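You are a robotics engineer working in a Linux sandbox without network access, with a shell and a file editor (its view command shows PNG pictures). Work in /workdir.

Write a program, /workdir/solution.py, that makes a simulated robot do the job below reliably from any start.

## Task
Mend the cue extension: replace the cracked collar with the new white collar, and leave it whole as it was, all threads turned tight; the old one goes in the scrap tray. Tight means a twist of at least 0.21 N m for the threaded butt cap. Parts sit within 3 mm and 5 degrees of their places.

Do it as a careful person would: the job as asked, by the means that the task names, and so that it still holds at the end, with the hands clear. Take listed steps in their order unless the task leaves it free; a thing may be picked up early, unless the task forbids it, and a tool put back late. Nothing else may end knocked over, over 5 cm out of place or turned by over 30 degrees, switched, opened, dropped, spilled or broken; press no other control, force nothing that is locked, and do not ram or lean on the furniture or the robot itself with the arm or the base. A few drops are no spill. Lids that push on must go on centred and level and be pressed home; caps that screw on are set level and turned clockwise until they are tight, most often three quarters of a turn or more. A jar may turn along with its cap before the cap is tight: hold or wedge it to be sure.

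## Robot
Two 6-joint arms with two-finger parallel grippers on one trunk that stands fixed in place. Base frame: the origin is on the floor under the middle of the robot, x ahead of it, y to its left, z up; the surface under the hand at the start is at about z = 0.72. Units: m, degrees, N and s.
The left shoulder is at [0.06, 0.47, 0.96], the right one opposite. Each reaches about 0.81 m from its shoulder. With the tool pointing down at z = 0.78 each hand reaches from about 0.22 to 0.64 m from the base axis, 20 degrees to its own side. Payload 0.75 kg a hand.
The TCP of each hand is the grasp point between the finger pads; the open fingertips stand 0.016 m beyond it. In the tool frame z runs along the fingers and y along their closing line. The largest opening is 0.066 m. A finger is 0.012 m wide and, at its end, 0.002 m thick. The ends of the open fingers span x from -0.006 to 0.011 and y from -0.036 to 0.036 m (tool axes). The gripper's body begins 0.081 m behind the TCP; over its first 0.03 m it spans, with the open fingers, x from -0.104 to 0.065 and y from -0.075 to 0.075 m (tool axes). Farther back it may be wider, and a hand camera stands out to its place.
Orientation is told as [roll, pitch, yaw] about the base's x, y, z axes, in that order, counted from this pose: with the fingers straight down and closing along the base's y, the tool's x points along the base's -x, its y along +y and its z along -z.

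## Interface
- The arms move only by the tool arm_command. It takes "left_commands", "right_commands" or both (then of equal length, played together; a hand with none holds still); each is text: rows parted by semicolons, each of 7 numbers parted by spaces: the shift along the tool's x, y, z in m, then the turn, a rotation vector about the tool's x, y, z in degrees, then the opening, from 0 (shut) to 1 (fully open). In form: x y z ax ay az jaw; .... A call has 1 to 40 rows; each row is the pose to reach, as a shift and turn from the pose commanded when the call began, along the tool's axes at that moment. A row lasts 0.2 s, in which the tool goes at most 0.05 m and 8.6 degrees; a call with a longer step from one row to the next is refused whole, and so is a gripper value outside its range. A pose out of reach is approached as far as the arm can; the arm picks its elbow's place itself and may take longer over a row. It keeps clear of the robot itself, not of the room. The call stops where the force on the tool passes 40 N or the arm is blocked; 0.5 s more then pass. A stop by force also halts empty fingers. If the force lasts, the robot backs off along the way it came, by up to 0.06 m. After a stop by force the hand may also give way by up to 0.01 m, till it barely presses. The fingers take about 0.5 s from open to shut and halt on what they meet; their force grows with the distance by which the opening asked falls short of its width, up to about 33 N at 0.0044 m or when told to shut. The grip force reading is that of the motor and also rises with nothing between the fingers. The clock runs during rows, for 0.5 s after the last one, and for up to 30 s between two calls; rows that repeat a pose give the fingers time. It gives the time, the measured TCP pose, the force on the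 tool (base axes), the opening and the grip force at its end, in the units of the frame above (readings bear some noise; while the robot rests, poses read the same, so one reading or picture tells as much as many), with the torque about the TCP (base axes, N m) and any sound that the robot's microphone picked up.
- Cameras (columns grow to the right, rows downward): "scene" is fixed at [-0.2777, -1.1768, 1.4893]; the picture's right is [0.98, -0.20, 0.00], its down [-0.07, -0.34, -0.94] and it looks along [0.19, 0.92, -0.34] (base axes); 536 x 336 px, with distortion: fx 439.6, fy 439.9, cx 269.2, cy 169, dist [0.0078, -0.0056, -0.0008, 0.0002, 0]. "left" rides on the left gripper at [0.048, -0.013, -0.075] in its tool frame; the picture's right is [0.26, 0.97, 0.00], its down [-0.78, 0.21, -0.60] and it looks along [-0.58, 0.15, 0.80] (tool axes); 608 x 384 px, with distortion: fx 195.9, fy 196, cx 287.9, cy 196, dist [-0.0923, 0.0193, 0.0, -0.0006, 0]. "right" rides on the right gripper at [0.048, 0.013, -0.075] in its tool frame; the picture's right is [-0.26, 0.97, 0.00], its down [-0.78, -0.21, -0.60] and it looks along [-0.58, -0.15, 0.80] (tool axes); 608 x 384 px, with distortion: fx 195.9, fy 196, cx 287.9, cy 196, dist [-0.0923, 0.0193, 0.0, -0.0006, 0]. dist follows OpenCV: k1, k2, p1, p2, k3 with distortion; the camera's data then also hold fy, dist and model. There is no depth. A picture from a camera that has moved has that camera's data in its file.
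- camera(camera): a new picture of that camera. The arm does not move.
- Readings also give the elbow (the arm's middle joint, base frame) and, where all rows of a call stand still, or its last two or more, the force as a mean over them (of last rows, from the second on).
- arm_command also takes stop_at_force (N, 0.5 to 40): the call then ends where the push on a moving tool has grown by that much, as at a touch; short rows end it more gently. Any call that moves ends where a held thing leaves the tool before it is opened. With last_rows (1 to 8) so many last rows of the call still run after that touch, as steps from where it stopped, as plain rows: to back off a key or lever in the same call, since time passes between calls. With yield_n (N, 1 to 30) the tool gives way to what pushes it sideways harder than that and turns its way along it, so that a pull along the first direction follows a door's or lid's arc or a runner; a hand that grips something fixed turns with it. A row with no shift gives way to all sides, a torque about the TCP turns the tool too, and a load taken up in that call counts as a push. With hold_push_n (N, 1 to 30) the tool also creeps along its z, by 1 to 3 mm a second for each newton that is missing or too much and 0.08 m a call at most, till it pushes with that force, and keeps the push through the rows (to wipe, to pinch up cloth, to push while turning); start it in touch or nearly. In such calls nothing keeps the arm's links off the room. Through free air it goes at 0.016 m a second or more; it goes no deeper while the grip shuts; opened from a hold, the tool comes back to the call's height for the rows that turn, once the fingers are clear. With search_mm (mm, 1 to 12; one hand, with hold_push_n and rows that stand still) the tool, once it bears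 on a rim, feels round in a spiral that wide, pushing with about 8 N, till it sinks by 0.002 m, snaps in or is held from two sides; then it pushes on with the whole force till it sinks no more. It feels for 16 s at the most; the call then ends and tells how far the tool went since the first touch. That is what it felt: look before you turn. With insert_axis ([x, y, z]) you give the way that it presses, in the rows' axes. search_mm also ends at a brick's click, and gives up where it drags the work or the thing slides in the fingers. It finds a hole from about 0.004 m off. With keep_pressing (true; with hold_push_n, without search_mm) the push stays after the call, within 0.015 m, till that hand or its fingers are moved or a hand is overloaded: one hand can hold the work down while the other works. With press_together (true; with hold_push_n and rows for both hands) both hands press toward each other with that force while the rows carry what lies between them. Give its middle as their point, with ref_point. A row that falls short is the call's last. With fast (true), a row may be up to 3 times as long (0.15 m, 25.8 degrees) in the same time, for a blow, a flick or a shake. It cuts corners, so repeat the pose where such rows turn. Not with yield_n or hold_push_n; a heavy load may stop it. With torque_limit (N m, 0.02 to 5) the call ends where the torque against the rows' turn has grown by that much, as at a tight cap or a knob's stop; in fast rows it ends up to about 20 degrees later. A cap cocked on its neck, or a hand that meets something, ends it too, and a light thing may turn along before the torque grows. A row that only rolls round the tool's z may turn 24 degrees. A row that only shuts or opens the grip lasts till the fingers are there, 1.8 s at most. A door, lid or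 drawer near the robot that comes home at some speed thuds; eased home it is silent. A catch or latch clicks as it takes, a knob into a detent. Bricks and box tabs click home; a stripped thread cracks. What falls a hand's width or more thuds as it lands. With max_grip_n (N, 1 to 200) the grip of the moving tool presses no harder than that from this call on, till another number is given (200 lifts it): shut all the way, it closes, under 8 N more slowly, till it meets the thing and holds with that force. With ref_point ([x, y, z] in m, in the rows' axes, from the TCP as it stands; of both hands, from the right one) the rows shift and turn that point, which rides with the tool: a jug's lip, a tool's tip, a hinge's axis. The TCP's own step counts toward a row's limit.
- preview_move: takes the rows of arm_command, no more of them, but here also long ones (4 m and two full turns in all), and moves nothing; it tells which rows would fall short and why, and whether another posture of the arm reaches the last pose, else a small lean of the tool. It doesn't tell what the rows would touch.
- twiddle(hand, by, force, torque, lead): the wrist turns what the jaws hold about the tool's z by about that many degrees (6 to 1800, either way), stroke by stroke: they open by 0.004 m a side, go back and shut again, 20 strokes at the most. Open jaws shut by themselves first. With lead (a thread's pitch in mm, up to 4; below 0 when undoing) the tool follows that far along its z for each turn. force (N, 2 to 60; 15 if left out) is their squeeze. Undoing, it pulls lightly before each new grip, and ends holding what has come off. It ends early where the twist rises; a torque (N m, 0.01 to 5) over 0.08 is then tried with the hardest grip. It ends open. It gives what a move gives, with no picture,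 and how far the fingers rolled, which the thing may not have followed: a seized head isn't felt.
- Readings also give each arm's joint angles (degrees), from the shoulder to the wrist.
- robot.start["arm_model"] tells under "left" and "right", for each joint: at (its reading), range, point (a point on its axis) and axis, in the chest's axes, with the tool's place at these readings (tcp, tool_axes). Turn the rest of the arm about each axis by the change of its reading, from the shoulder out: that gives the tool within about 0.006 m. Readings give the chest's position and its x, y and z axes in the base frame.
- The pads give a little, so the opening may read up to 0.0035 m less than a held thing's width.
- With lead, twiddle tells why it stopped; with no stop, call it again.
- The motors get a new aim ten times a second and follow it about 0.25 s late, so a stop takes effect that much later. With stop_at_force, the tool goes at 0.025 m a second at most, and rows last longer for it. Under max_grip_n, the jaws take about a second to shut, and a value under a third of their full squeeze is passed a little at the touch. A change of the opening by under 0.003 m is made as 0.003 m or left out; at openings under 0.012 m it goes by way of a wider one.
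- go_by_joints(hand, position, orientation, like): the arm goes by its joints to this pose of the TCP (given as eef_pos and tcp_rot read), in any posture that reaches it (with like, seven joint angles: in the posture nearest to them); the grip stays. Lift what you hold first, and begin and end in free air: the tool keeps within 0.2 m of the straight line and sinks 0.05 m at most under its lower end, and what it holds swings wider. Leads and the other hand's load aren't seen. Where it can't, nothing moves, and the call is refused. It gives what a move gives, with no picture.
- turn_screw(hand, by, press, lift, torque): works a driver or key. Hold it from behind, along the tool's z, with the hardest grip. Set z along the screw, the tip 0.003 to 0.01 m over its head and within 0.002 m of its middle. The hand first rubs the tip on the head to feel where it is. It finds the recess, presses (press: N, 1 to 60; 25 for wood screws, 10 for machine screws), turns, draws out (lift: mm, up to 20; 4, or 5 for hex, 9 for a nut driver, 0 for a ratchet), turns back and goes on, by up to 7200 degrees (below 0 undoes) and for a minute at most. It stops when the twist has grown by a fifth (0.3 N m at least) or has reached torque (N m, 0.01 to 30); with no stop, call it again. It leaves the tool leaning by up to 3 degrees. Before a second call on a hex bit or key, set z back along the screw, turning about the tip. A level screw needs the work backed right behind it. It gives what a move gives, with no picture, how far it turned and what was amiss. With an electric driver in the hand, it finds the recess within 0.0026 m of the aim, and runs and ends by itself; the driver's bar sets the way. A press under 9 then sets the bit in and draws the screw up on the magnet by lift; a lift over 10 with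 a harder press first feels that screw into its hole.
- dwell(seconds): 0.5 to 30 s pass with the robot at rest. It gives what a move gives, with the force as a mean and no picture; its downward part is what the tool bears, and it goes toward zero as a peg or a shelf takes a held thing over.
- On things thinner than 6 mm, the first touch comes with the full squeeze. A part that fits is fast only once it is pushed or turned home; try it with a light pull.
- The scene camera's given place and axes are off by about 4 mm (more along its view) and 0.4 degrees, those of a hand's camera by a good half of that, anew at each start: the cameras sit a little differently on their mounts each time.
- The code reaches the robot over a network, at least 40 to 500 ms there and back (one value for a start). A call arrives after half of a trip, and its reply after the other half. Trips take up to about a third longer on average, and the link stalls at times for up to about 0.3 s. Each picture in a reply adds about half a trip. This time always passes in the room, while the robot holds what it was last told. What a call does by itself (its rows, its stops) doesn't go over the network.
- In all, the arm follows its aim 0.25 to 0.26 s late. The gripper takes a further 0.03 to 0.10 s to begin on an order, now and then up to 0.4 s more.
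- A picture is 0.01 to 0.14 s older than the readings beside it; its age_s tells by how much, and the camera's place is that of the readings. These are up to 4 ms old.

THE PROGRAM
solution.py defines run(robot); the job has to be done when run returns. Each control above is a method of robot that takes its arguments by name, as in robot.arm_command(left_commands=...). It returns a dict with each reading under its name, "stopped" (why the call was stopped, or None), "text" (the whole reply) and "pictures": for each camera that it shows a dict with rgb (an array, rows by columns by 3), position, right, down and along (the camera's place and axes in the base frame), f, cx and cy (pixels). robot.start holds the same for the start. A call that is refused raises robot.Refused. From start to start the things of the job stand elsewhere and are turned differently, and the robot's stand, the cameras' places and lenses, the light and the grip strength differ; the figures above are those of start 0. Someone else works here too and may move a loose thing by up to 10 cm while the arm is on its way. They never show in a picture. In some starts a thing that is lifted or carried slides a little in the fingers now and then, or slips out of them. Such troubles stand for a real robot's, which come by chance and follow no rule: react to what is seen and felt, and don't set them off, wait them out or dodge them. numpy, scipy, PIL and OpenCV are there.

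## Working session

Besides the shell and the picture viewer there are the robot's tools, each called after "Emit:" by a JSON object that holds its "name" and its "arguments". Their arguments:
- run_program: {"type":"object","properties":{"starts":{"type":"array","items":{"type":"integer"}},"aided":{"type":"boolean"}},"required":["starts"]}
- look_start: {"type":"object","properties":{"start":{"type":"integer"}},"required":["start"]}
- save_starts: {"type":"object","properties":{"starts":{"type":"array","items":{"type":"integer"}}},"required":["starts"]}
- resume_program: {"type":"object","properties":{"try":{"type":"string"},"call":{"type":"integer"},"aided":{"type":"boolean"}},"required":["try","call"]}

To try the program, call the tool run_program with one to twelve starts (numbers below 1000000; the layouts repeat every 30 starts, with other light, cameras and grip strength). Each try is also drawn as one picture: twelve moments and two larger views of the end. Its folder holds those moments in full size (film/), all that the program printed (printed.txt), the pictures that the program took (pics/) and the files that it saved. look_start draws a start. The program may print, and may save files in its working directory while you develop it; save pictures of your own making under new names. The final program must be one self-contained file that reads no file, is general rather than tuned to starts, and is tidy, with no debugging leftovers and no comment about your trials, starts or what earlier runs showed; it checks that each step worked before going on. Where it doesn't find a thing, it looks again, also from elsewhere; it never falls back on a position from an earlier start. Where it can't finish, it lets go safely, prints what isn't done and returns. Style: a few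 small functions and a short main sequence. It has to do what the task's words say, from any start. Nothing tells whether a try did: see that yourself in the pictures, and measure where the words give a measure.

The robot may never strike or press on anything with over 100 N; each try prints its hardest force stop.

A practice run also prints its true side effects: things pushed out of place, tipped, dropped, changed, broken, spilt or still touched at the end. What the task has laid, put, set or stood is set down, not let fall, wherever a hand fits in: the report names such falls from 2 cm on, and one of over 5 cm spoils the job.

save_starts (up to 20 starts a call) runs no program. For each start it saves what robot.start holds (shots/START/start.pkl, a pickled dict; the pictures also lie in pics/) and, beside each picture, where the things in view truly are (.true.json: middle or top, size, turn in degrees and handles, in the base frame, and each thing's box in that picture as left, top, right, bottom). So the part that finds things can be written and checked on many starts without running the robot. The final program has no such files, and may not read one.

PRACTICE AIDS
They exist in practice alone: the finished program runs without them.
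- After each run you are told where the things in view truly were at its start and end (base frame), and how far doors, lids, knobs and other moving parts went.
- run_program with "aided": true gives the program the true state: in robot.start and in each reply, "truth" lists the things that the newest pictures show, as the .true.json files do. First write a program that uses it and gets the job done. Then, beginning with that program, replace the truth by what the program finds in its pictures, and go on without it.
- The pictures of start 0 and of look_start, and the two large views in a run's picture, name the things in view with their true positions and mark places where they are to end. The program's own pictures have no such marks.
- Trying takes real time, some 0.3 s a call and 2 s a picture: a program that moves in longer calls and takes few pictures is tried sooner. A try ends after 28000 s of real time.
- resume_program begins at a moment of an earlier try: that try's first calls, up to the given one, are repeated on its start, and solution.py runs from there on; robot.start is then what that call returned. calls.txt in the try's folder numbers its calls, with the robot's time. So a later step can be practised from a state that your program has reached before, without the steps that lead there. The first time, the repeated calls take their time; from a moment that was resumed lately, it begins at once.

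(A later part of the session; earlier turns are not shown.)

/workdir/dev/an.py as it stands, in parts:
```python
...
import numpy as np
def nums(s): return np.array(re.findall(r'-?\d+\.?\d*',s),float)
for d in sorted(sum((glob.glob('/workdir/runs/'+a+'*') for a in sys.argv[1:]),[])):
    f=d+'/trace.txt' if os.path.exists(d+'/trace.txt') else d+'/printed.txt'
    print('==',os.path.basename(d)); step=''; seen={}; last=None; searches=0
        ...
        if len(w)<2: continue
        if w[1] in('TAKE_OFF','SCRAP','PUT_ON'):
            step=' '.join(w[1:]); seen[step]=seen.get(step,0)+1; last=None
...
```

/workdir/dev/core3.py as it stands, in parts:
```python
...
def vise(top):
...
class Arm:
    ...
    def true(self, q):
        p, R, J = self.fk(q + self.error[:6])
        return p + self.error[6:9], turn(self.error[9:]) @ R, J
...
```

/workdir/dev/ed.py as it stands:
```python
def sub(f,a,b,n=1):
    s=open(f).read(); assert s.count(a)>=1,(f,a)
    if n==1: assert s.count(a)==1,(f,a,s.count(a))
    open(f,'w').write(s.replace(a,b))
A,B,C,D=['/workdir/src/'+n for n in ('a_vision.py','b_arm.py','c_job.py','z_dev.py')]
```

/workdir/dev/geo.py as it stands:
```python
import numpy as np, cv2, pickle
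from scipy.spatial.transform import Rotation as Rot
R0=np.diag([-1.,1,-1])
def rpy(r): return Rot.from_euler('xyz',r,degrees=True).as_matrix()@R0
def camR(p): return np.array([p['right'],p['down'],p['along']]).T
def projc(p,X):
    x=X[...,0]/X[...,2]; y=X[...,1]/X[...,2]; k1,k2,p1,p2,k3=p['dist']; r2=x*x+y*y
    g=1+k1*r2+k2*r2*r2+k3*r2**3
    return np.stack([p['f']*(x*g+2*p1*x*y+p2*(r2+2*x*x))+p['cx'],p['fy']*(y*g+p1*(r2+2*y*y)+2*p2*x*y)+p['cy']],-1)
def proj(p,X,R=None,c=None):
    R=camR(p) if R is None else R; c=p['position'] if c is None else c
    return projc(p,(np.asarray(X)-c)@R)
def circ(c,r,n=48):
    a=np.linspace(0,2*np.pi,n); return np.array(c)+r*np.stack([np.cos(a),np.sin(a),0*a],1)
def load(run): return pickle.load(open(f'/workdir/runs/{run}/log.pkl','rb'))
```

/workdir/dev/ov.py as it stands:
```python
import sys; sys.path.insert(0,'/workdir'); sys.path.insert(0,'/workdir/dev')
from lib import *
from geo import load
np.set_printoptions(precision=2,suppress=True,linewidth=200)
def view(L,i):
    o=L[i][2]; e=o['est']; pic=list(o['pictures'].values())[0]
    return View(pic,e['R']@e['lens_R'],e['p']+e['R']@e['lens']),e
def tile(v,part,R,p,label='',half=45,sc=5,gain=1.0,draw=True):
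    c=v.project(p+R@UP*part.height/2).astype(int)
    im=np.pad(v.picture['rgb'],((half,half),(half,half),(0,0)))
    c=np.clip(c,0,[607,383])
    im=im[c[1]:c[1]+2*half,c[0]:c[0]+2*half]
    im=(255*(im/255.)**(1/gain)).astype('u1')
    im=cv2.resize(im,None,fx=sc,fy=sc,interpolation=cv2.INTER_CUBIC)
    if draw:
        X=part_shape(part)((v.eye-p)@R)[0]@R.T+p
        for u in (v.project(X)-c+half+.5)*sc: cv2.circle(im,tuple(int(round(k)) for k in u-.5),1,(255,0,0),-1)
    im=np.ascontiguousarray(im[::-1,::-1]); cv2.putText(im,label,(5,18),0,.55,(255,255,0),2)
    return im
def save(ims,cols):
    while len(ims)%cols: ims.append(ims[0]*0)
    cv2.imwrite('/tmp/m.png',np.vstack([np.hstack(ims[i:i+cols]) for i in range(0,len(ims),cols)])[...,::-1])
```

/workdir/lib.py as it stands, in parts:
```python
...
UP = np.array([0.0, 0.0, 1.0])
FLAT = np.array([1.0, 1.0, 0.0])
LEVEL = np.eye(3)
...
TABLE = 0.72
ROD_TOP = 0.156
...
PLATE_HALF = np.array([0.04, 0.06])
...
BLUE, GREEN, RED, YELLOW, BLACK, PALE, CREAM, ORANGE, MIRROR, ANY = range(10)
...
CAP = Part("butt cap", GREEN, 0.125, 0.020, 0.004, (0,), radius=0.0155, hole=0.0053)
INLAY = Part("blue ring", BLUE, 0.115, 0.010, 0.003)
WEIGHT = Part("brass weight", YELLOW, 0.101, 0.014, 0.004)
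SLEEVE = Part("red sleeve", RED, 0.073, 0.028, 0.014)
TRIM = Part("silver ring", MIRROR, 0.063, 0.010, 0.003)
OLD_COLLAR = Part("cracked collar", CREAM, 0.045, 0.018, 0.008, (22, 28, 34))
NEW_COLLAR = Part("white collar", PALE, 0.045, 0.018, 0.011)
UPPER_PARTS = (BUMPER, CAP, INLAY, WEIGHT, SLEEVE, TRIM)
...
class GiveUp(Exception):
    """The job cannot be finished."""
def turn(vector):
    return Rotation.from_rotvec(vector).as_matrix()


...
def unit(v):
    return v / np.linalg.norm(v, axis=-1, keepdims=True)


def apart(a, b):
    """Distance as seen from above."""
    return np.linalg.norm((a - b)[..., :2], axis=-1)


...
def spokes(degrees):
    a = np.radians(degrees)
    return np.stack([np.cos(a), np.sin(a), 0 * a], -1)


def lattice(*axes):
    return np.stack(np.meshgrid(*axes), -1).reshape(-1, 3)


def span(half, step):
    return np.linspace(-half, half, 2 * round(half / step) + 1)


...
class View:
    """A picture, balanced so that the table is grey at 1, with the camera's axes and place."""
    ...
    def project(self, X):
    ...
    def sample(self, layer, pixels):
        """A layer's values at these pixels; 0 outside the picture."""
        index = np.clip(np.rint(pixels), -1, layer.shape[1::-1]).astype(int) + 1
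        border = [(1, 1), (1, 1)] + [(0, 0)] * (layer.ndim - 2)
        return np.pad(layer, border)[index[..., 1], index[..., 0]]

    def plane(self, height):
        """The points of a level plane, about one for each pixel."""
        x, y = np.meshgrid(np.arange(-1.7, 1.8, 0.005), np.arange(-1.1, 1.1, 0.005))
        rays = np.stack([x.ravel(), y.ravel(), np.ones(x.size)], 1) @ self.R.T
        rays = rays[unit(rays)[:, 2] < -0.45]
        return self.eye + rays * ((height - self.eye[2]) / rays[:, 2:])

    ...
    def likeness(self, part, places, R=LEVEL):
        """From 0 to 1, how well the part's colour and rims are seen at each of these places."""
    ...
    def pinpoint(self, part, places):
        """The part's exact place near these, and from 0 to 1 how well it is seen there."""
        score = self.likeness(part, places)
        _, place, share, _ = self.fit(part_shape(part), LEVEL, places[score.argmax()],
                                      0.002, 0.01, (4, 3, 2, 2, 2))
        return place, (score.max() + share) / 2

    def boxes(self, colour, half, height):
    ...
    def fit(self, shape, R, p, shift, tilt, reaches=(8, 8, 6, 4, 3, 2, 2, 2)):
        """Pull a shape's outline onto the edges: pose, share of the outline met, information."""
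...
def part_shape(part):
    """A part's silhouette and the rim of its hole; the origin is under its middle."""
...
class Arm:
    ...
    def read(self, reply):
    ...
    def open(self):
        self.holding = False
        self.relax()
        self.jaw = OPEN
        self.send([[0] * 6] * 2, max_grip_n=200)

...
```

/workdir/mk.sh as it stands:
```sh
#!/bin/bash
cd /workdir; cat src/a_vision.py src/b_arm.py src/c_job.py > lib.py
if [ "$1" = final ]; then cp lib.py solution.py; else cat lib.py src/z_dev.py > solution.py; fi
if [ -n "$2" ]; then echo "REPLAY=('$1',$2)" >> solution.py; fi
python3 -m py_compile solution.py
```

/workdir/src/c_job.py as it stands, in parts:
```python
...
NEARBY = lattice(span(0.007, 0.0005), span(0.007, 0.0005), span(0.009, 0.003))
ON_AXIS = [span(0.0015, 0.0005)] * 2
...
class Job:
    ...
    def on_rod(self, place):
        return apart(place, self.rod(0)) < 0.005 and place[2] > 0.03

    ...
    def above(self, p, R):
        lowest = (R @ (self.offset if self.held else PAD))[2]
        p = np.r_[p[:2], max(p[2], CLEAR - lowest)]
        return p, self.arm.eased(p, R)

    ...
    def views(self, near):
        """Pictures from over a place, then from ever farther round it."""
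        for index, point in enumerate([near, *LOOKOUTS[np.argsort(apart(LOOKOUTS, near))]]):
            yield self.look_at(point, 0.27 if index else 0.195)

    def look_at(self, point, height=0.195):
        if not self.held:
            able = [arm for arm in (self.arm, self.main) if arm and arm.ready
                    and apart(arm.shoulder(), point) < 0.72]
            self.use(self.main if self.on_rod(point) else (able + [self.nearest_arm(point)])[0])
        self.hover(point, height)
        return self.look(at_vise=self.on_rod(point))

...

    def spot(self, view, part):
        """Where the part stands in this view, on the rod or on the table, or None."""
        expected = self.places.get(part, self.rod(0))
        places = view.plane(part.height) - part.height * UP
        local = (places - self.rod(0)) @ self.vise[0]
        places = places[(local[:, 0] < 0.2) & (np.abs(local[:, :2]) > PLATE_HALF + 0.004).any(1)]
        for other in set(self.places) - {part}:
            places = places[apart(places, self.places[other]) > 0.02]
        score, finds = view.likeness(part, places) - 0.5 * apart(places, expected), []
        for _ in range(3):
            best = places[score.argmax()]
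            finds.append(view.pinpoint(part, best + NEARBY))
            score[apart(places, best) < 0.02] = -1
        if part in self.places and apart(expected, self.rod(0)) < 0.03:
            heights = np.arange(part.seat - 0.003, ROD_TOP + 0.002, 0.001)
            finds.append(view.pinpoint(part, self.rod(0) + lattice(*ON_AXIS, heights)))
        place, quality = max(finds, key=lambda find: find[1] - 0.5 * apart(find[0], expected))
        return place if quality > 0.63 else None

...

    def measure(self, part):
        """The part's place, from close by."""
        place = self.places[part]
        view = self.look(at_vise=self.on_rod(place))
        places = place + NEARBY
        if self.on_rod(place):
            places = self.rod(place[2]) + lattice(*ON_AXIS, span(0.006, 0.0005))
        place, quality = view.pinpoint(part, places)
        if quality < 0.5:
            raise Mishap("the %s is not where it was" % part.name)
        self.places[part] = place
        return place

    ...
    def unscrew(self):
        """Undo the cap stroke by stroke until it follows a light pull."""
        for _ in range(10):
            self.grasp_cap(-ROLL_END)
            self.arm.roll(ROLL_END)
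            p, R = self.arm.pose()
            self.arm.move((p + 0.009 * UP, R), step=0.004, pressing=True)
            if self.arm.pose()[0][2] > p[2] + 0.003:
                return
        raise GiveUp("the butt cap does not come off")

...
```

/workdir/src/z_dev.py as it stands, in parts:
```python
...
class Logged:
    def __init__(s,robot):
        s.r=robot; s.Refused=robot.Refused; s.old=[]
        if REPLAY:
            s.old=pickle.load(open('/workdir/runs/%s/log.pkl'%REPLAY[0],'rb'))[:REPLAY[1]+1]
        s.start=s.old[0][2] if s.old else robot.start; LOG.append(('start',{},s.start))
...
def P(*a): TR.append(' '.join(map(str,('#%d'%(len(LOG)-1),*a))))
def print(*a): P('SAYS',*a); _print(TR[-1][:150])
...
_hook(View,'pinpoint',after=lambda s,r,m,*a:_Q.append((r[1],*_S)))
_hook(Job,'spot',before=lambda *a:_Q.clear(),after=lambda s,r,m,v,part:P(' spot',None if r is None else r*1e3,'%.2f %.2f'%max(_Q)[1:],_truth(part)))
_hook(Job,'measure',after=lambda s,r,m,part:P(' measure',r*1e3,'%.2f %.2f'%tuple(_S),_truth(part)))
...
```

```bash
cd /workdir; cat > dev/bench.py <<'E'
import sys; sys.path.insert(0,'/workdir/dev')
from ov import *
import pickle,re,glob,time,os
ALL=(*UPPER_PARTS,OLD_COLLAR,NEW_COLLAR)
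KEY={'butt cap':'butt cap','blue ring':'blue','brass weight':'brass','red sleeve':'sleeve','silver ring':'silver'}
def nums(s): return np.array(re.findall(r'-?\d+\.?\d*',s.replace('float64','')),float)
Q=[]; _p=View.pinpoint
def pp(s,part,places): r=_p(s,part,places); Q.append(r); return r
View.pinpoint=pp
rng=np.random.default_rng(0); out=[]
for d in sorted(sum((glob.glob('/workdir/runs/'+a+'*') for a in sys.argv[1:]),[])):
    L=pickle.load(open(d+'/log.pkl','rb')); f=d+'/trace.txt' if os.path.exists(d+'/trace.txt') else d+'/printed.txt'
    class Rb: start=L[0][2]
    j=Job(Rb); part=NEW_COLLAR; T={}; n=0
    rod=np.array([t for t in L[0][2]['truth'] if 'sleeve' in t['name'] or 'cap' in t['name'] or 'bumper' in t['name']][0]['centre'])*FLAT
    for l in open(f):
        w=l.split()
        if len(w)<3 or not l.startswith('#'): continue
        i=int(w[0][1:])
        while n<=i:
            for t in L[n][2].get('truth') or []:
                for p in ALL:
                    if KEY.get(p.name,p.name) in t['name']: T[p]=(np.array(t['centre'])-(TABLE+p.height/2)*UP,t['tilt'])
            n+=1
        if w[1]=='vise' and 'array' in l: v=nums(l.split('vise')[1]); j.vise=turn(UP*np.radians(v[3])),v[:3]/1e3
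        if w[1] in('TAKE_OFF','SCRAP','PUT_ON'): part=[p for p in ALL if p.name==' '.join(w[2:])][0]
        if w[1] not in('spot','measure') or part not in T: continue
        off=j.vise[1]-rod; j.places={p:T[p][0]+off for p in T}; true=j.places[part]; v,e=view(L,i); Q.clear()
        if w[1]=='spot':
            if not j.on_rod(true): j.places[part]=true+.08*spokes(np.array(rng.uniform(0,360)))
            if not j.on_rod(true) and apart(j.places[part],j.rod(0))<.03: j.places[part]=true
            r=j.spot(v,part); tq=max([q for p,q in Q if apart(p,true)<.025]+[0]); fq=max([q for p,q in Q if apart(p,true)>=.025]+[0])
            out.append(('spot',d[-11:],i,part.name,j.on_rod(true),tq,fq,r is not None and apart(r,true)<.025,r is not None and apart(r,true)>=.025,0 if r is None else (r[2]-true[2])*1e3,'None' not in l,apart(v.eye,true)))
        else:
            old=nums(l.split('[')[1])[:3]/1e3; place=old*FLAT+true[2]*UP+rng.uniform(-.003,.003,3)
            r,q=v.pinpoint(part,j.rod(place[2])+lattice(*ON_AXIS,span(.006,.0005)) if j.on_rod(true) else place+NEARBY)
            out.append(('measure',d[-11:],i,part.name,j.on_rod(true),q,(r[2]-true[2])*1e3,(old[2]-true[2])*1e3))
pickle.dump(out,open('/tmp/bench.pkl','wb'))
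for p in ALL:
    for rodded in (0,1):
        S=[o for o in out if o[0]=='spot' and o[3]==p.name and o[4]==rodded]; M=[o for o in out if o[0]=='measure' and o[3]==p.name and o[4]==rodded]
        if S and M: print('%-14s rod%d spot n%d ok%d false%d tq %s fq %s dz %s | measure n%d q %s dz %s old %s'%(p.name,rodded,len(S),sum(o[7] for o in S),sum(o[8] for o in S),np.percentile([o[5] for o in S if o[5]],[0,20,50]),np.percentile([o[6] for o in S],[50,90,100]),np.percentile([o[9] for o in S],[0,100]).round(),len(M),np.percentile([o[5] for o in M],[0,50]),np.percentile([o[6] for o in M],[0,50,100]).round(1),np.percentile([o[7] for o in M],[0,50,100]).round(1)))
for o in out:
    if o[0]=='spot' and (o[8] or not o[7] and o[-1]<.12): print(o[1:5],'%.2f %.2f'%o[5:7],'FALSE' if o[8] else 'miss','%.2f'%o[-1])
E
timeout 570 python3 dev/bench.py 013 014
```

```text
bumper         rod0 spot n13 ok13 false0 tq [1. 1. 1.] fq [0.59 0.74 0.8 ] dz [-5.  4.] | measure n10 q [0.86 1.  ] dz [-2.   0.4  1.6] old [-2.1  1.2  7.2]
bumper         rod1 spot n39 ok17 false14 tq [0.07 0.28 0.93] fq [0.65 0.81 0.85] dz [-155.    1.] | measure n16 q [0.79 0.95] dz [-0.3  0.1  0.7] old [-0.3  0.1  0.9]
butt cap       rod0 spot n13 ok13 false0 tq [0.86 0.9  0.93] fq [0.   0.   0.42] dz [-6.  2.] | measure n10 q [0.85 0.9 ] dz [-3.3 -1.2 -0.7] old [-3.4 -1.1 -0.7]
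butt cap       rod1 spot n25 ok24 false0 tq [0.3  0.81 0.87] fq [0.57 0.64 0.66] dz [-3. 10.] | measure n74 q [0.76 0.85] dz [-2.5 -1.4  0.9] old [-2.6 -1.4  1.2]
blue ring      rod0 spot n13 ok13 false0 tq [0.94 0.97 0.98] fq [0.5  0.6  0.65] dz [-9.  0.] | measure n10 q [0.88 0.93] dz [-3.4 -0.2  1.3] old [-3.3 -0.1  1.4]
blue ring      rod1 spot n13 ok13 false0 tq [0.79 0.81 0.82] fq [0.47 0.58 0.6 ] dz [-2. -0.] | measure n16 q [0.71 0.8 ] dz [-1.8 -0.7 -0. ] old [-1.5 -0.7  0.1]
brass weight   rod0 spot n13 ok13 false0 tq [0.92 0.94 0.97] fq [0.54 0.66 0.72] dz [-7.  1.] | measure n10 q [0.86 0.91] dz [-3.4  0.4  1.4] old [-3.2  0.5  1.3]
brass weight   rod1 spot n13 ok13 false0 tq [0.75 0.77 0.79] fq [0.44 0.52 0.55] dz [-4. -1.] | measure n16 q [0.72 0.78] dz [-1.4 -0.7 -0.5] old [-1.4 -0.7  0. ]
red sleeve     rod0 spot n13 ok13 false0 tq [0.93 0.96 0.96] fq [0.38 0.41 0.53] dz [-8.  1.] | measure n10 q [0.87 0.9 ] dz [-3.5 -0.2  0.6] old [-3.5 -0.2  0.6]
red sleeve     rod1 spot n13 ok13 false0 tq [0.68 0.71 0.74] fq [0.41 0.49 0.51] dz [-1.  4.] | measure n16 q [0.72 0.79] dz [-2.2 -1.3 -0.4] old [-2.3 -1.2 -0.4]
silver ring    rod0 spot n63 ok39 false16 tq [0.63 0.72 0.78] fq [0.63 0.97 0.99] dz [-10.  11.] | measure n32 q [0.75 0.86] dz [-3.2 -2.3  2.4] old [-5.3 -2.5  0.9]
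silver ring    rod1 spot n14 ok11 false1 tq [0.59 0.67 0.7 ] fq [0.62 0.83 0.89] dz [-53.   3.] | measure n16 q [0.57 0.69] dz [-2.9 -0.7  0.7] old [-2.8 -1.1  0.7]
cracked collar rod0 spot n38 ok23 false8 tq [0.52 0.84 0.87] fq [0.63 0.84 0.91] dz [-12.   8.] | measure n14 q [0.72 0.83] dz [-3.4 -0.5  4.4] old [-3.1 -0.4  4.3]
cracked collar rod1 spot n11 ok11 false0 tq [0.8  0.82 0.84] fq [0.48 0.77 0.78] dz [1. 5.] | measure n16 q [0.67 0.75] dz [-1.1 -0.3  2.4] old [-1.1 -0.3  2.4]
white collar   rod0 spot n29 ok26 false0 tq [0.45 0.79 0.85] fq [0.54 0.61 0.81] dz [-10.   8.] | measure n18 q [0.65 0.89] dz [-1.2 -0.4  0.2] old [-1.2 -0.4  0.1]
('013_start45', 206, 'silver ring', np.True_) 0.68 0.89 FALSE 0.06
('013_start53', 15, 'white collar', np.False_) 0.45 0.50 miss 0.08
('013_start53', 17, 'white collar', np.False_) 0.00 0.51 miss 0.09
('014_start34', 226, 'silver ring', np.False_) 0.79 0.97 FALSE 0.14
('014_start34', 334, 'silver ring', np.False_) 0.00 0.91 FALSE 0.10
('014_start34', 336, 'silver ring', np.False_) 0.79 0.99 FALSE 0.14
('014_start34', 388, 'silver ring', np.False_) 0.00 0.99 FALSE 0.10
('014_start34', 390, 'silver ring', np.False_) 0.79 0.96 FALSE 0.15
('014_start34', 410, 'silver ring', np.False_) 0.79 0.97 FALSE 0.14
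('014_start34', 412, 'silver ring', np.False_) 0.00 0.58 miss 0.10
('014_start34', 414, 'silver ring', np.False_) 0.00 0.54 miss 0.04
('014_start34', 416, 'silver ring', np.False_) 0.00 0.99 FALSE 0.10
('014_start34', 454, 'silver ring', np.False_) 0.00 0.57 miss 0.10
('014_start34', 456, 'silver ring', np.False_) 0.75 0.99 FALSE 0.14
('014_start34', 458, 'silver ring', np.False_) 0.00 0.58 miss 0.10
('014_start34', 460, 'silver ring', np.False_) 0.00 0.57 miss 0.04
('014_start34', 462, 'silver ring', np.False_) 0.00 0.89 FALSE 0.10
('014_start34', 484, 'silver ring', np.False_) 0.00 0.60 miss 0.10
('014_start34', 486, 'silver ring', np.False_) 0.76 0.99 FALSE 0.15
('014_start34', 488, 'silver ring', np.False_) 0.00 0.43 miss 0.11
('014_start34', 490, 'silver ring', np.False_) 0.00 0.57 miss 0.05
('014_start34', 492, 'silver ring', np.False_) 0.00 0.87 FALSE 0.10
('014_start34', 530, 'silver ring', np.False_) 0.80 0.99 FALSE 0.15
('014_start50', 207, 'silver ring', np.True_) 0.62 0.50 miss 0.06
('014_start50', 264, 'cracked collar', np.False_) 0.00 0.55 miss 0.09
('014_start50', 266, 'cracked collar', np.False_) 0.00 0.84 FALSE 0.06
('014_start50', 268, 'cracked collar', np.False_) 0.00 0.79 FALSE 0.18
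('014_start50', 270, 'cracked collar', np.False_) 0.00 0.81 FALSE 0.18
('014_start50', 272, 'cracked collar', np.False_) 0.00 0.74 FALSE 0.24
('014_start50', 276, 'cracked collar', np.False_) 0.52 0.79 FALSE 0.07
('014_start50', 278, 'cracked collar', np.False_) 0.00 0.69 FALSE 0.29
('014_start50', 280, 'cracked collar', np.False_) 0.00 0.82 FALSE 0.20
('014_start50', 294, 'cracked collar', np.False_) 0.56 0.47 miss 0.09
('014_start83', 14, 'white collar', np.False_) 0.61 0.53 miss 0.08
('014_start83', 123, 'butt cap', np.True_) 0.30 0.49 miss 0.05
('014_start83', 366, 'cracked collar', np.False_) 0.67 0.82 FALSE 0.10
('014_start83', 420, 'silver ring', np.False_) 0.00 0.88 FALSE 0.21
('014_start83', 425, 'silver ring', np.False_) 0.00 0.90 FALSE 0.21
('014_start83', 427, 'silver ring', np.False_) 0.00 0.66 FALSE 0.06
('014_start83', 429, 'silver ring', np.False_) 0.00 0.91 FALSE 0.09
('014_start83', 691, 'bumper', np.True_) 0.44 0.52 miss 0.10
('014_start83', 694, 'bumper', np.True_) 0.07 0.83 FALSE 0.09
('014_start83', 697, 'bumper', np.True_) 0.44 0.77 FALSE 0.20
('014_start83', 700, 'bumper', np.True_) 0.72 0.85 FALSE 0.21
('014_start83', 702, 'bumper', np.True_) 0.00 0.71 FALSE 0.22
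('014_start83', 705, 'bumper', np.True_) 0.21 0.73 FALSE 0.17
('014_start83', 707, 'bumper', np.True_) 0.18 0.70 FALSE 0.23
('014_start83', 710, 'bumper', np.True_) 0.55 0.76 FALSE 0.20
('014_start83', 716, 'bumper', np.True_) 0.40 0.71 FALSE 0.08
('014_start83', 719, 'bumper', np.True_) 0.15 0.82 FALSE 0.27
('014_start83', 721, 'bumper', np.True_) 0.00 0.60 miss 0.10
('014_start83', 724, 'bumper', np.True_) 0.52 0.70 FALSE 0.30
('014_start83', 730, 'bumper', np.True_) 0.11 0.72 FALSE 0.34
('014_start83', 732, 'bumper', np.True_) 0.00 0.60 miss 0.02
('014_start83', 735, 'bumper', np.True_) 0.00 0.77 FALSE 0.31
('014_start83', 738, 'bumper', np.True_) 0.00 0.65 FALSE 0.16
('014_start83', 748, 'bumper', np.True_) 0.30 0.67 FALSE 0.07
('014_start89', 376, 'silver ring', np.True_) 0.59 0.61 miss 0.06
```

```bash
cd /workdir; python3 - <<'E'
import sys; sys.path.insert(0,'dev')
from ed import *
sub(C,'''        for other in set(self.places) - {part}:
            places = places[apart(places, self.places[other]) > 0.02]
        score, finds''','''        for other in set(self.places) - {part}:
            rays = unit(places + part.height * UP - view.eye)
            top = self.places[other] + other.height * UP - view.eye
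            places = places[np.linalg.norm(np.cross(rays, top), axis=1) > 0.02]
        score, finds''')
f='/workdir/dev/bench.py'
sub(f,"            out.append(('spot'","""            for p,q in Q:
                if apart(p,true)>=.025 and q>.72: IMS.append((q,tile(v,part,LEVEL,p,'%s %d %s %.2f'%(d[-2:],i,part.name[:4],q),30,3)))
            out.append(('spot'""")
sub(f,"out=[]\n","out=[]; IMS=[]\n")
sub(f,"pickle.dump(out","IMS.sort(key=lambda t:-t[0]); save([t[1] for t in IMS[:54]],9)\npickle.dump(out")
E
./mk.sh; timeout 570 python3 dev/bench.py 013 014 | head -15 | cut -c1-100
```

```text
bumper         rod0 spot n13 ok13 false0 tq [1. 1. 1.] fq [0.49 0.74 0.8 ] dz [-5.  4.] | measure n1
bumper         rod1 spot n39 ok17 false13 tq [0.07 0.28 0.93] fq [0.65 0.81 0.85] dz [-155.    1.] |
butt cap       rod0 spot n13 ok13 false0 tq [0.86 0.9  0.93] fq [0.   0.   0.42] dz [-6.  2.] | meas
butt cap       rod1 spot n25 ok24 false0 tq [0.3  0.81 0.87] fq [0.51 0.62 0.68] dz [-3. 10.] | meas
blue ring      rod0 spot n13 ok13 false0 tq [0.94 0.97 0.98] fq [0.5  0.6  0.65] dz [-9.  0.] | meas
blue ring      rod1 spot n13 ok13 false0 tq [0.79 0.81 0.82] fq [0.47 0.58 0.6 ] dz [-2. -0.] | meas
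brass weight   rod0 spot n13 ok13 false0 tq [0.92 0.94 0.97] fq [0.   0.57 0.58] dz [-7.  1.] | meas
brass weight   rod1 spot n13 ok13 false0 tq [0.75 0.77 0.79] fq [0.41 0.51 0.55] dz [-4. -1.] | meas
red sleeve     rod0 spot n13 ok13 false0 tq [0.93 0.96 0.96] fq [0.38 0.41 0.53] dz [-8.  1.] | meas
red sleeve     rod1 spot n13 ok13 false0 tq [0.68 0.71 0.74] fq [0.41 0.49 0.51] dz [-1.  4.] | meas
silver ring    rod0 spot n63 ok40 false9 tq [0.63 0.72 0.78] fq [0.59 0.91 0.99] dz [-10.  11.] | me
silver ring    rod1 spot n14 ok11 false1 tq [0.59 0.67 0.7 ] fq [0.62 0.83 0.89] dz [-53.   3.] | me
cracked collar rod0 spot n38 ok24 false4 tq [0.52 0.84 0.87] fq [0.49 0.75 0.86] dz [-12.   6.] | me
cracked collar rod1 spot n11 ok11 false0 tq [0.8  0.82 0.84] fq [0.48 0.65 0.78] dz [1. 5.] | measur
white collar   rod0 spot n29 ok26 false0 tq [0.45 0.79 0.85] fq [0.54 0.6  0.62] dz [-10.   8.] | me
```

View /tmp/m.png

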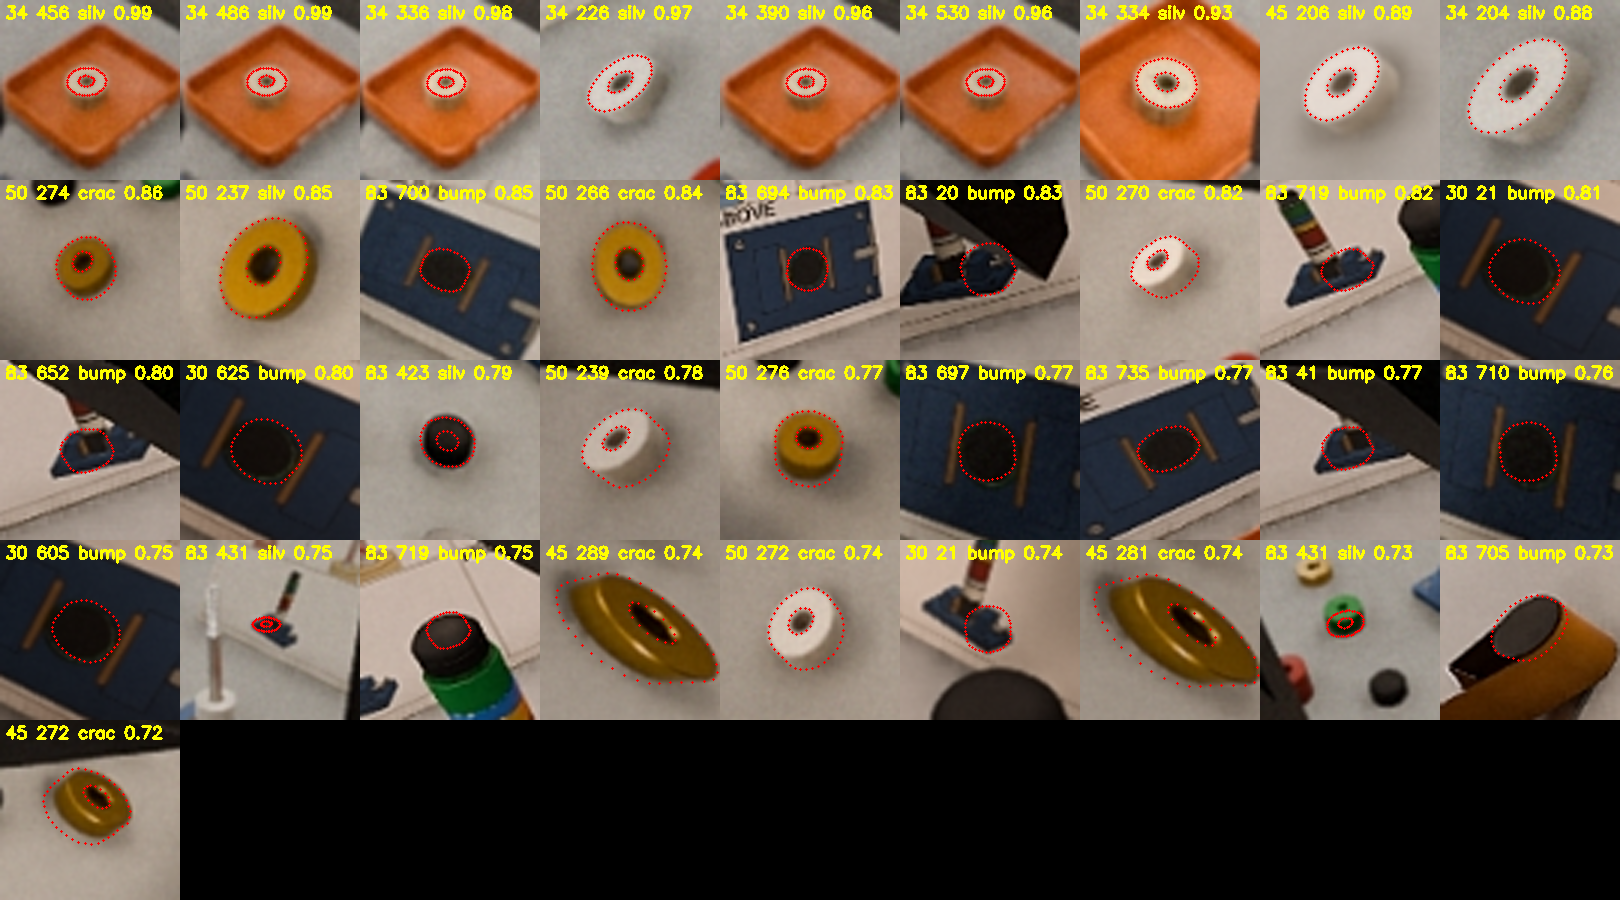

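```bash
cd /workdir; python3 - <<'E'
import sys,re; sys.path.insert(0,'dev')
from ed import *
s=open(C).read(); a=s.index("    def spot(self"); b=s.index("    def measure(self")
s=s[:a]+'''    def spot(self, view, part, expected):
        """Where the part stands in this view, on the rod or on the table, or None."""
        if part in self.places and apart(expected, self.rod(0)) < 0.03:
            heights = np.arange(part.seat - 0.003, ROD_TOP + 0.002, 0.001)
            place, quality = view.pinpoint(part, self.rod(0) + lattice(*ON_AXIS, heights))
            if quality > 0.55:
                return place
        places = view.plane(part.height) - part.height * UP
        local = (places - self.rod(0)) @ self.vise[0]
        places = places[(local[:, 0] < 0.2) & (np.abs(local[:, :2]) > PLATE_HALF + 0.004).any(1)]
        for other in set(self.places) - {part}:
            top = self.places[other] + other.height * UP - view.eye
            miss = np.cross(unit(places + part.height * UP - view.eye), top)
            places = places[np.linalg.norm(miss, axis=1) > 0.08 * np.linalg.norm(top)]
        score, finds = view.likeness(part, places) + 0.3 * (apart(places, expected) < 0.02), []
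        for _ in range(3):
            best = places[score.argmax()]
            score[apart(places, best) < 0.02] = 0
            place, quality = view.pinpoint(part, best + NEARBY)
            if quality > 0.66 and view.stands_free(place):
                finds.append((apart(place, expected) < 0.025, quality, tuple(place)))
        return np.array(max(finds)[2]) if finds else None

    def find(self, part):
        """Look for the part where it should be, then elsewhere; a find is checked from above."""
        expected = self.places.get(part, self.rod(0))
        for index, view in enumerate(self.views(expected)):
            place = self.spot(view, part, expected)
            if place is not None and (index or apart(place, expected) > 0.03):
                second = self.spot(self.look_at(place), part, place)
                place = second if second is not None and apart(second, place) < 0.025 else None
            if place is not None:
                self.places[part] = place
                return place
        raise GiveUp("the %s was not found" % part.name)

'''+s[b:]
open(C,'w').write(s)
sub(A,'''        return place, (score.max() + share) / 2
''','''        return place, (self.likeness(part, place + WOBBLE).max() + share) / 2

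    def stands_free(self, place):
        """Whether the ground round the place is light, unlike that of the leaflet's drawings."""
        around = self.sample(self.colours, self.project(place + 0.028 * spokes(np.arange(0, 360, 15))))
        return around[:, [BLUE, BLACK]].max(1).mean() < 0.45
''')
sub(A,'''        score = self.likeness(part, places)
        _, place, share, _ = self.fit(part_shape(part), LEVEL, places[score.argmax()],
                                      0.002, 0.01, (4, 3, 2, 2, 2))
        return place, (self.likeness(part, place + WOBBLE).max() + share) / 2
''','''        best = places[self.likeness(part, places).argmax()]
        _, place, share, _ = self.fit(part_shape(part), LEVEL, best, 0.002, 0.01, (4, 3, 2, 2, 2))
        score = self.likeness(part, place + lattice(*[span(0.001, 0.0005)] * 3)).max()
        return place, (score + share) / 2
''')
sub(D,"after=lambda s,r,m,v,part:P(' spot'","after=lambda s,r,m,v,part,e:P(' spot'")
f='/workdir/dev/bench.py'
sub(f,"""            if not j.on_rod(true): j.places[part]=true+.08*spokes(np.array(rng.uniform(0,360)))
            if not j.on_rod(true) and apart(j.places[part],j.rod(0))<.03: j.places[part]=true
            r=j.spot(v,part);""","""            if j.on_rod(true) and 'None' not in l:
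                order=[NEW_COLLAR,*reversed(UPPER_PARTS)]; nxt=order[(order.index(part) if part in order else 0)+1:][:1]
                if nxt:
                    pl,q=_p(v,nxt[0],j.rod(0)+lattice(*ON_AXIS,np.arange(nxt[0].seat-.003,ROD_TOP+.002,.001))); ABS.setdefault(nxt[0].name,[]).append((round(q,2),round((pl[2]-nxt[0].seat)*1e3)))
            r=j.spot(v,part,true);""")
sub(f,"out=[]; IMS=[]","out=[]; IMS=[]; ABS={}")
sub(f,"for o in out:\n","for k in ABS: print('absent',k,[(float(a),b) for a,b in sorted(ABS[k])[-4:]])\nfor o in out:\n")
E
./mk.sh; timeout 570 python3 dev/bench.py 013 014 | cut -c1-150 | grep -v "start83', [67].., 'bump"
```

```text
bumper         rod0 spot n13 ok13 false0 tq [1. 1. 1.] fq [0.45 0.73 0.78] dz [-5.  4.] | measure n10 q [0.88 1.  ] dz [-2.1  0.4  1.5] old [-2.1  1.2
bumper         rod1 spot n39 ok18 false4 tq [0.07 0.28 0.93] fq [0.5  0.76 0.83] dz [-154.    1.] | measure n16 q [0.79 0.95] dz [-0.3  0.2  0.7] old 
butt cap       rod0 spot n13 ok13 false0 tq [0.86 0.9  0.93] fq [0. 0. 0.] dz [-6.  2.] | measure n10 q [0.85 0.9 ] dz [-3.4 -1.1 -0.7] old [-3.4 -1.1
butt cap       rod1 spot n25 ok24 false0 tq [0.29 0.8  0.87] fq [0.  0.  0.5] dz [-3. 10.] | measure n74 q [0.75 0.85] dz [-2.6 -1.3  0.9] old [-2.6 -
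blue ring      rod0 spot n13 ok13 false0 tq [0.94 0.97 0.98] fq [0.   0.61 0.65] dz [-9.  0.] | measure n10 q [0.88 0.93] dz [-3.3 -0.2  1.4] old [-3.
blue ring      rod1 spot n13 ok13 false0 tq [0.79 0.81 0.82] fq [0. 0. 0.] dz [-2. -0.] | measure n16 q [0.72 0.79] dz [-1.5 -0.7 -0. ] old [-1.5 -0.7
brass weight   rod0 spot n13 ok13 false0 tq [0.92 0.94 0.97] fq [0.   0.53 0.58] dz [-7.  1.] | measure n10 q [0.87 0.91] dz [-3.3  0.4  1.3] old [-3.
brass weight   rod1 spot n13 ok13 false0 tq [0.74 0.77 0.78] fq [0. 0. 0.] dz [-4. -1.] | measure n16 q [0.71 0.77] dz [-1.4 -0.7 -0.4] old [-1.4 -0.7
red sleeve     rod0 spot n13 ok13 false0 tq [0.93 0.96 0.97] fq [0.   0.31 0.53] dz [-8.  1.] | measure n10 q [0.87 0.9 ] dz [-3.4 -0.3  0.6] old [-3.
red sleeve     rod1 spot n13 ok13 false0 tq [0.68 0.71 0.74] fq [0. 0. 0.] dz [-1.  4.] | measure n16 q [0.72 0.78] dz [-2.1 -1.3 -0.4] old [-2.3 -1.2
silver ring    rod0 spot n63 ok45 false2 tq [0.63 0.72 0.78] fq [0.58 0.7  0.75] dz [-10.  12.] | measure n32 q [0.77 0.86] dz [-3.3 -2.5  2.5] old [-
silver ring    rod1 spot n14 ok14 false0 tq [0.6  0.67 0.7 ] fq [0. 0. 0.] dz [-1.  5.] | measure n16 q [0.6  0.68] dz [-2.9 -0.8  0.7] old [-2.8 -1.1
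cracked collar rod0 spot n38 ok24 false0 tq [0.52 0.84 0.87] fq [0.   0.53 0.57] dz [-12.   6.] | measure n14 q [0.77 0.83] dz [-1.1 -0.6  4.4] old [-
cracked collar rod1 spot n11 ok11 false0 tq [0.8  0.81 0.84] fq [0. 0. 0.] dz [1. 5.] | measure n16 q [0.67 0.77] dz [-1.1 -0.2  2.4] old [-1.1 -0.3  
white collar   rod0 spot n29 ok26 false0 tq [0.46 0.79 0.84] fq [0.51 0.6  0.61] dz [-10.   8.] | measure n18 q [0.68 0.89] dz [-1.2 -0.4  0.3] old [-
absent bumper [(0.26, -2), (0.28, -3), (0.29, -2), (0.3, 0)]
absent butt cap [(0.21, -2), (0.23, -6), (0.23, -5), (0.26, -6)]
absent blue ring [(0.38, -8), (0.39, -9), (0.41, -8), (0.41, -8)]
absent brass weight [(0.29, -5), (0.3, -6), (0.31, -7), (0.33, -8)]
absent red sleeve [(0.26, -2), (0.27, -3), (0.27, -3), (0.31, -4)]
absent silver ring [(0.86, -2), (0.86, -2), (0.88, -2), (0.88, -1)]
('013_start53', 15, 'white collar', np.False_) 0.46 0.50 miss 0.08
('013_start53', 17, 'white collar', np.False_) 0.00 0.49 miss 0.09
('014_start34', 334, 'silver ring', np.False_) 0.00 0.57 miss 0.10
('014_start34', 388, 'silver ring', np.False_) 0.00 0.59 miss 0.10
('014_start34', 412, 'silver ring', np.False_) 0.00 0.56 miss 0.10
('014_start34', 414, 'silver ring', np.False_) 0.00 0.64 miss 0.04
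('014_start34', 416, 'silver ring', np.False_) 0.00 0.60 miss 0.10
('014_start34', 454, 'silver ring', np.False_) 0.00 0.55 miss 0.10
('014_start34', 458, 'silver ring', np.False_) 0.00 0.55 miss 0.10
('014_start34', 460, 'silver ring', np.False_) 0.00 0.71 miss 0.04
('014_start34', 462, 'silver ring', np.False_) 0.00 0.58 miss 0.10
('014_start34', 484, 'silver ring', np.False_) 0.00 0.60 miss 0.10
('014_start34', 488, 'silver ring', np.False_) 0.00 0.47 miss 0.11
('014_start34', 490, 'silver ring', np.False_) 0.00 0.73 miss 0.05
('014_start34', 492, 'silver ring', np.False_) 0.00 0.63 miss 0.10
('014_start50', 264, 'cracked collar', np.False_) 0.00 0.55 miss 0.09
('014_start50', 266, 'cracked collar', np.False_) 0.00 0.56 miss 0.06
('014_start50', 276, 'cracked collar', np.False_) 0.52 0.00 miss 0.07
('014_start50', 294, 'cracked collar', np.False_) 0.53 0.44 miss 0.09
('014_start83', 14, 'white collar', np.False_) 0.61 0.40 miss 0.08
('014_start83', 123, 'butt cap', np.True_) 0.29 0.50 miss 0.05
('014_start83', 427, 'silver ring', np.False_) 0.00 0.68 FALSE 0.06
('014_start83', 429, 'silver ring', np.False_) 0.00 0.68 FALSE 0.09
```

```bash
cd /workdir; cat > /tmp/sil.py <<'E'
import sys; sys.path.insert(0,'/workdir/dev')
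from ov import *
import pickle,re,glob,os
def nums(s): return np.array(re.findall(r'-?\d+\.?\d*',s.replace('float64','')),float)
ims=[]
for d in sorted(glob.glob('/workdir/runs/01[34]*')):
    L=pickle.load(open(d+'/log.pkl','rb')); f=d+'/trace.txt' if os.path.exists(d+'/trace.txt') else d+'/printed.txt'
    for l in open(f):
        w=l.split()
        if len(w)<3 or not l.startswith('#'): continue
        if w[1]=='vise' and 'array' in l: rod=nums(l.split('vise')[1])[:3]/1e3
        if w[1] in('TAKE_OFF','SCRAP','PUT_ON'): name=' '.join(w[2:])
        if w[1]=='spot' and 'None' not in l and name in('silver ring','white collar','cracked collar') and nums(l.split('[')[1])[2]>30:
            v,e=view(L,int(w[0][1:])); o=[]
            for half in (.0015,.001,.0005):
                pl=rod+lattice(span(half,.0005),span(half,.0005),np.arange(.05,.08,.001)); sc=v.likeness(TRIM,pl)
                o.append('%.0f %.2f (hi %.2f)'%(pl[sc.argmax(),2]*1e3,sc.max(),sc[pl[:,2]>.06].max()))
            p,q=v.pinpoint(TRIM,rod+lattice(*ON_AXIS,np.arange(.05,.08,.001)))
            print(d[-2:],w[0],name,o,(p-rod)*1e3,'%.2f'%q); ims.append(tile(v,TRIM,LEVEL,rod+.063*UP,name[:5]+w[0],35,3))
save(ims,8)
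E
python3 /tmp/sil.py
```

```text
Traceback (most recent call last):
  File "/tmp/sil.py", line 13, in <module>
    if w[1]=='spot' and 'None' not in l and name in('silver ring','white collar','cracked collar') and nums(l.split('[')[1])[2]>30:
                                            ^^^^
NameError: name 'name' is not defined
```

View /tmp/m.png

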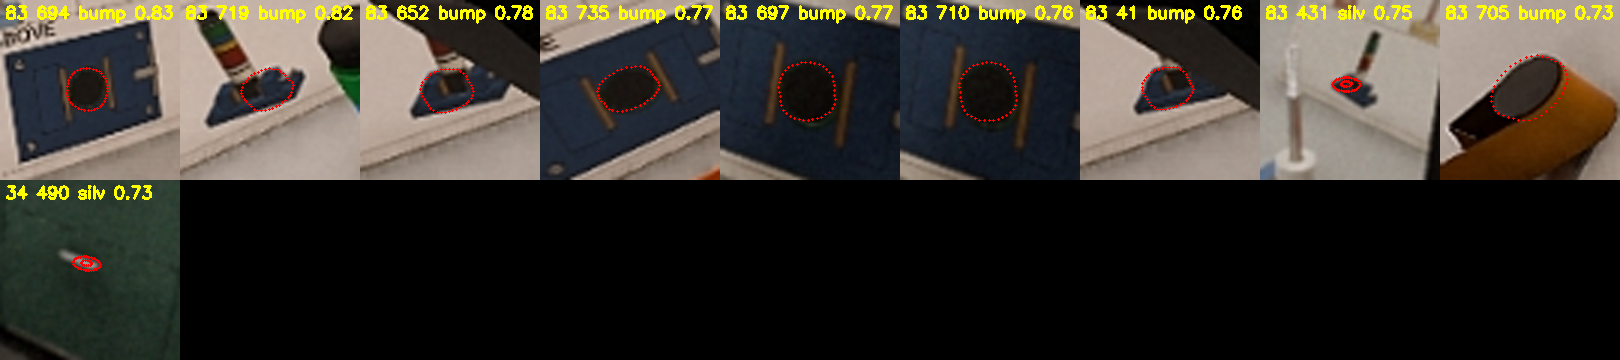

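```bash
cd /workdir; ls; ls src dev runs | head -120; wc -l src/*; cat mk.sh
```

```text
__pycache__
dev
lib.py
mk.sh
pics
runs
shots
solution.py
src
start0
dev:
an.py
base.py
bench.py
body.py
core1.py
core2.py
core3.py
crop.py
ed.py
errs.py
exp1.py
exp2.py
exp3.py
exp4.py
exp5.py
ffit.py
geo.py
kin.py
mont.py
ov.py
plan.py
rfit.py
sheet.py
show.py
t1.py
t2.py
t3.py
t4.py
t5.py
vfit.py
wrap.py

runs:
003_start26
004_start26
005_start26
006_start26
006_start5
007_start26
008_start56
009_start86
010_start86
011_start86
012_start30
012_start45
012_start53
012_start59
013_start30
013_start45
013_start53
013_start59
014_start34
014_start50
014_start83
014_start89
015_start50

src:
a_vision.py
b_arm.py
c_job.py
z_dev.py
  365 src/a_vision.py
  246 src/b_arm.py
  599 src/c_job.py
   66 src/z_dev.py
 1276 total
#!/bin/bash
cd /workdir; cat src/a_vision.py src/b_arm.py src/c_job.py > lib.py
if [ "$1" = final ]; then cp lib.py solution.py; else cat lib.py src/z_dev.py > solution.py; fi
if [ -n "$2" ]; then echo "REPLAY=('$1',$2)" >> solution.py; fi
python3 -m py_compile solution.py
```

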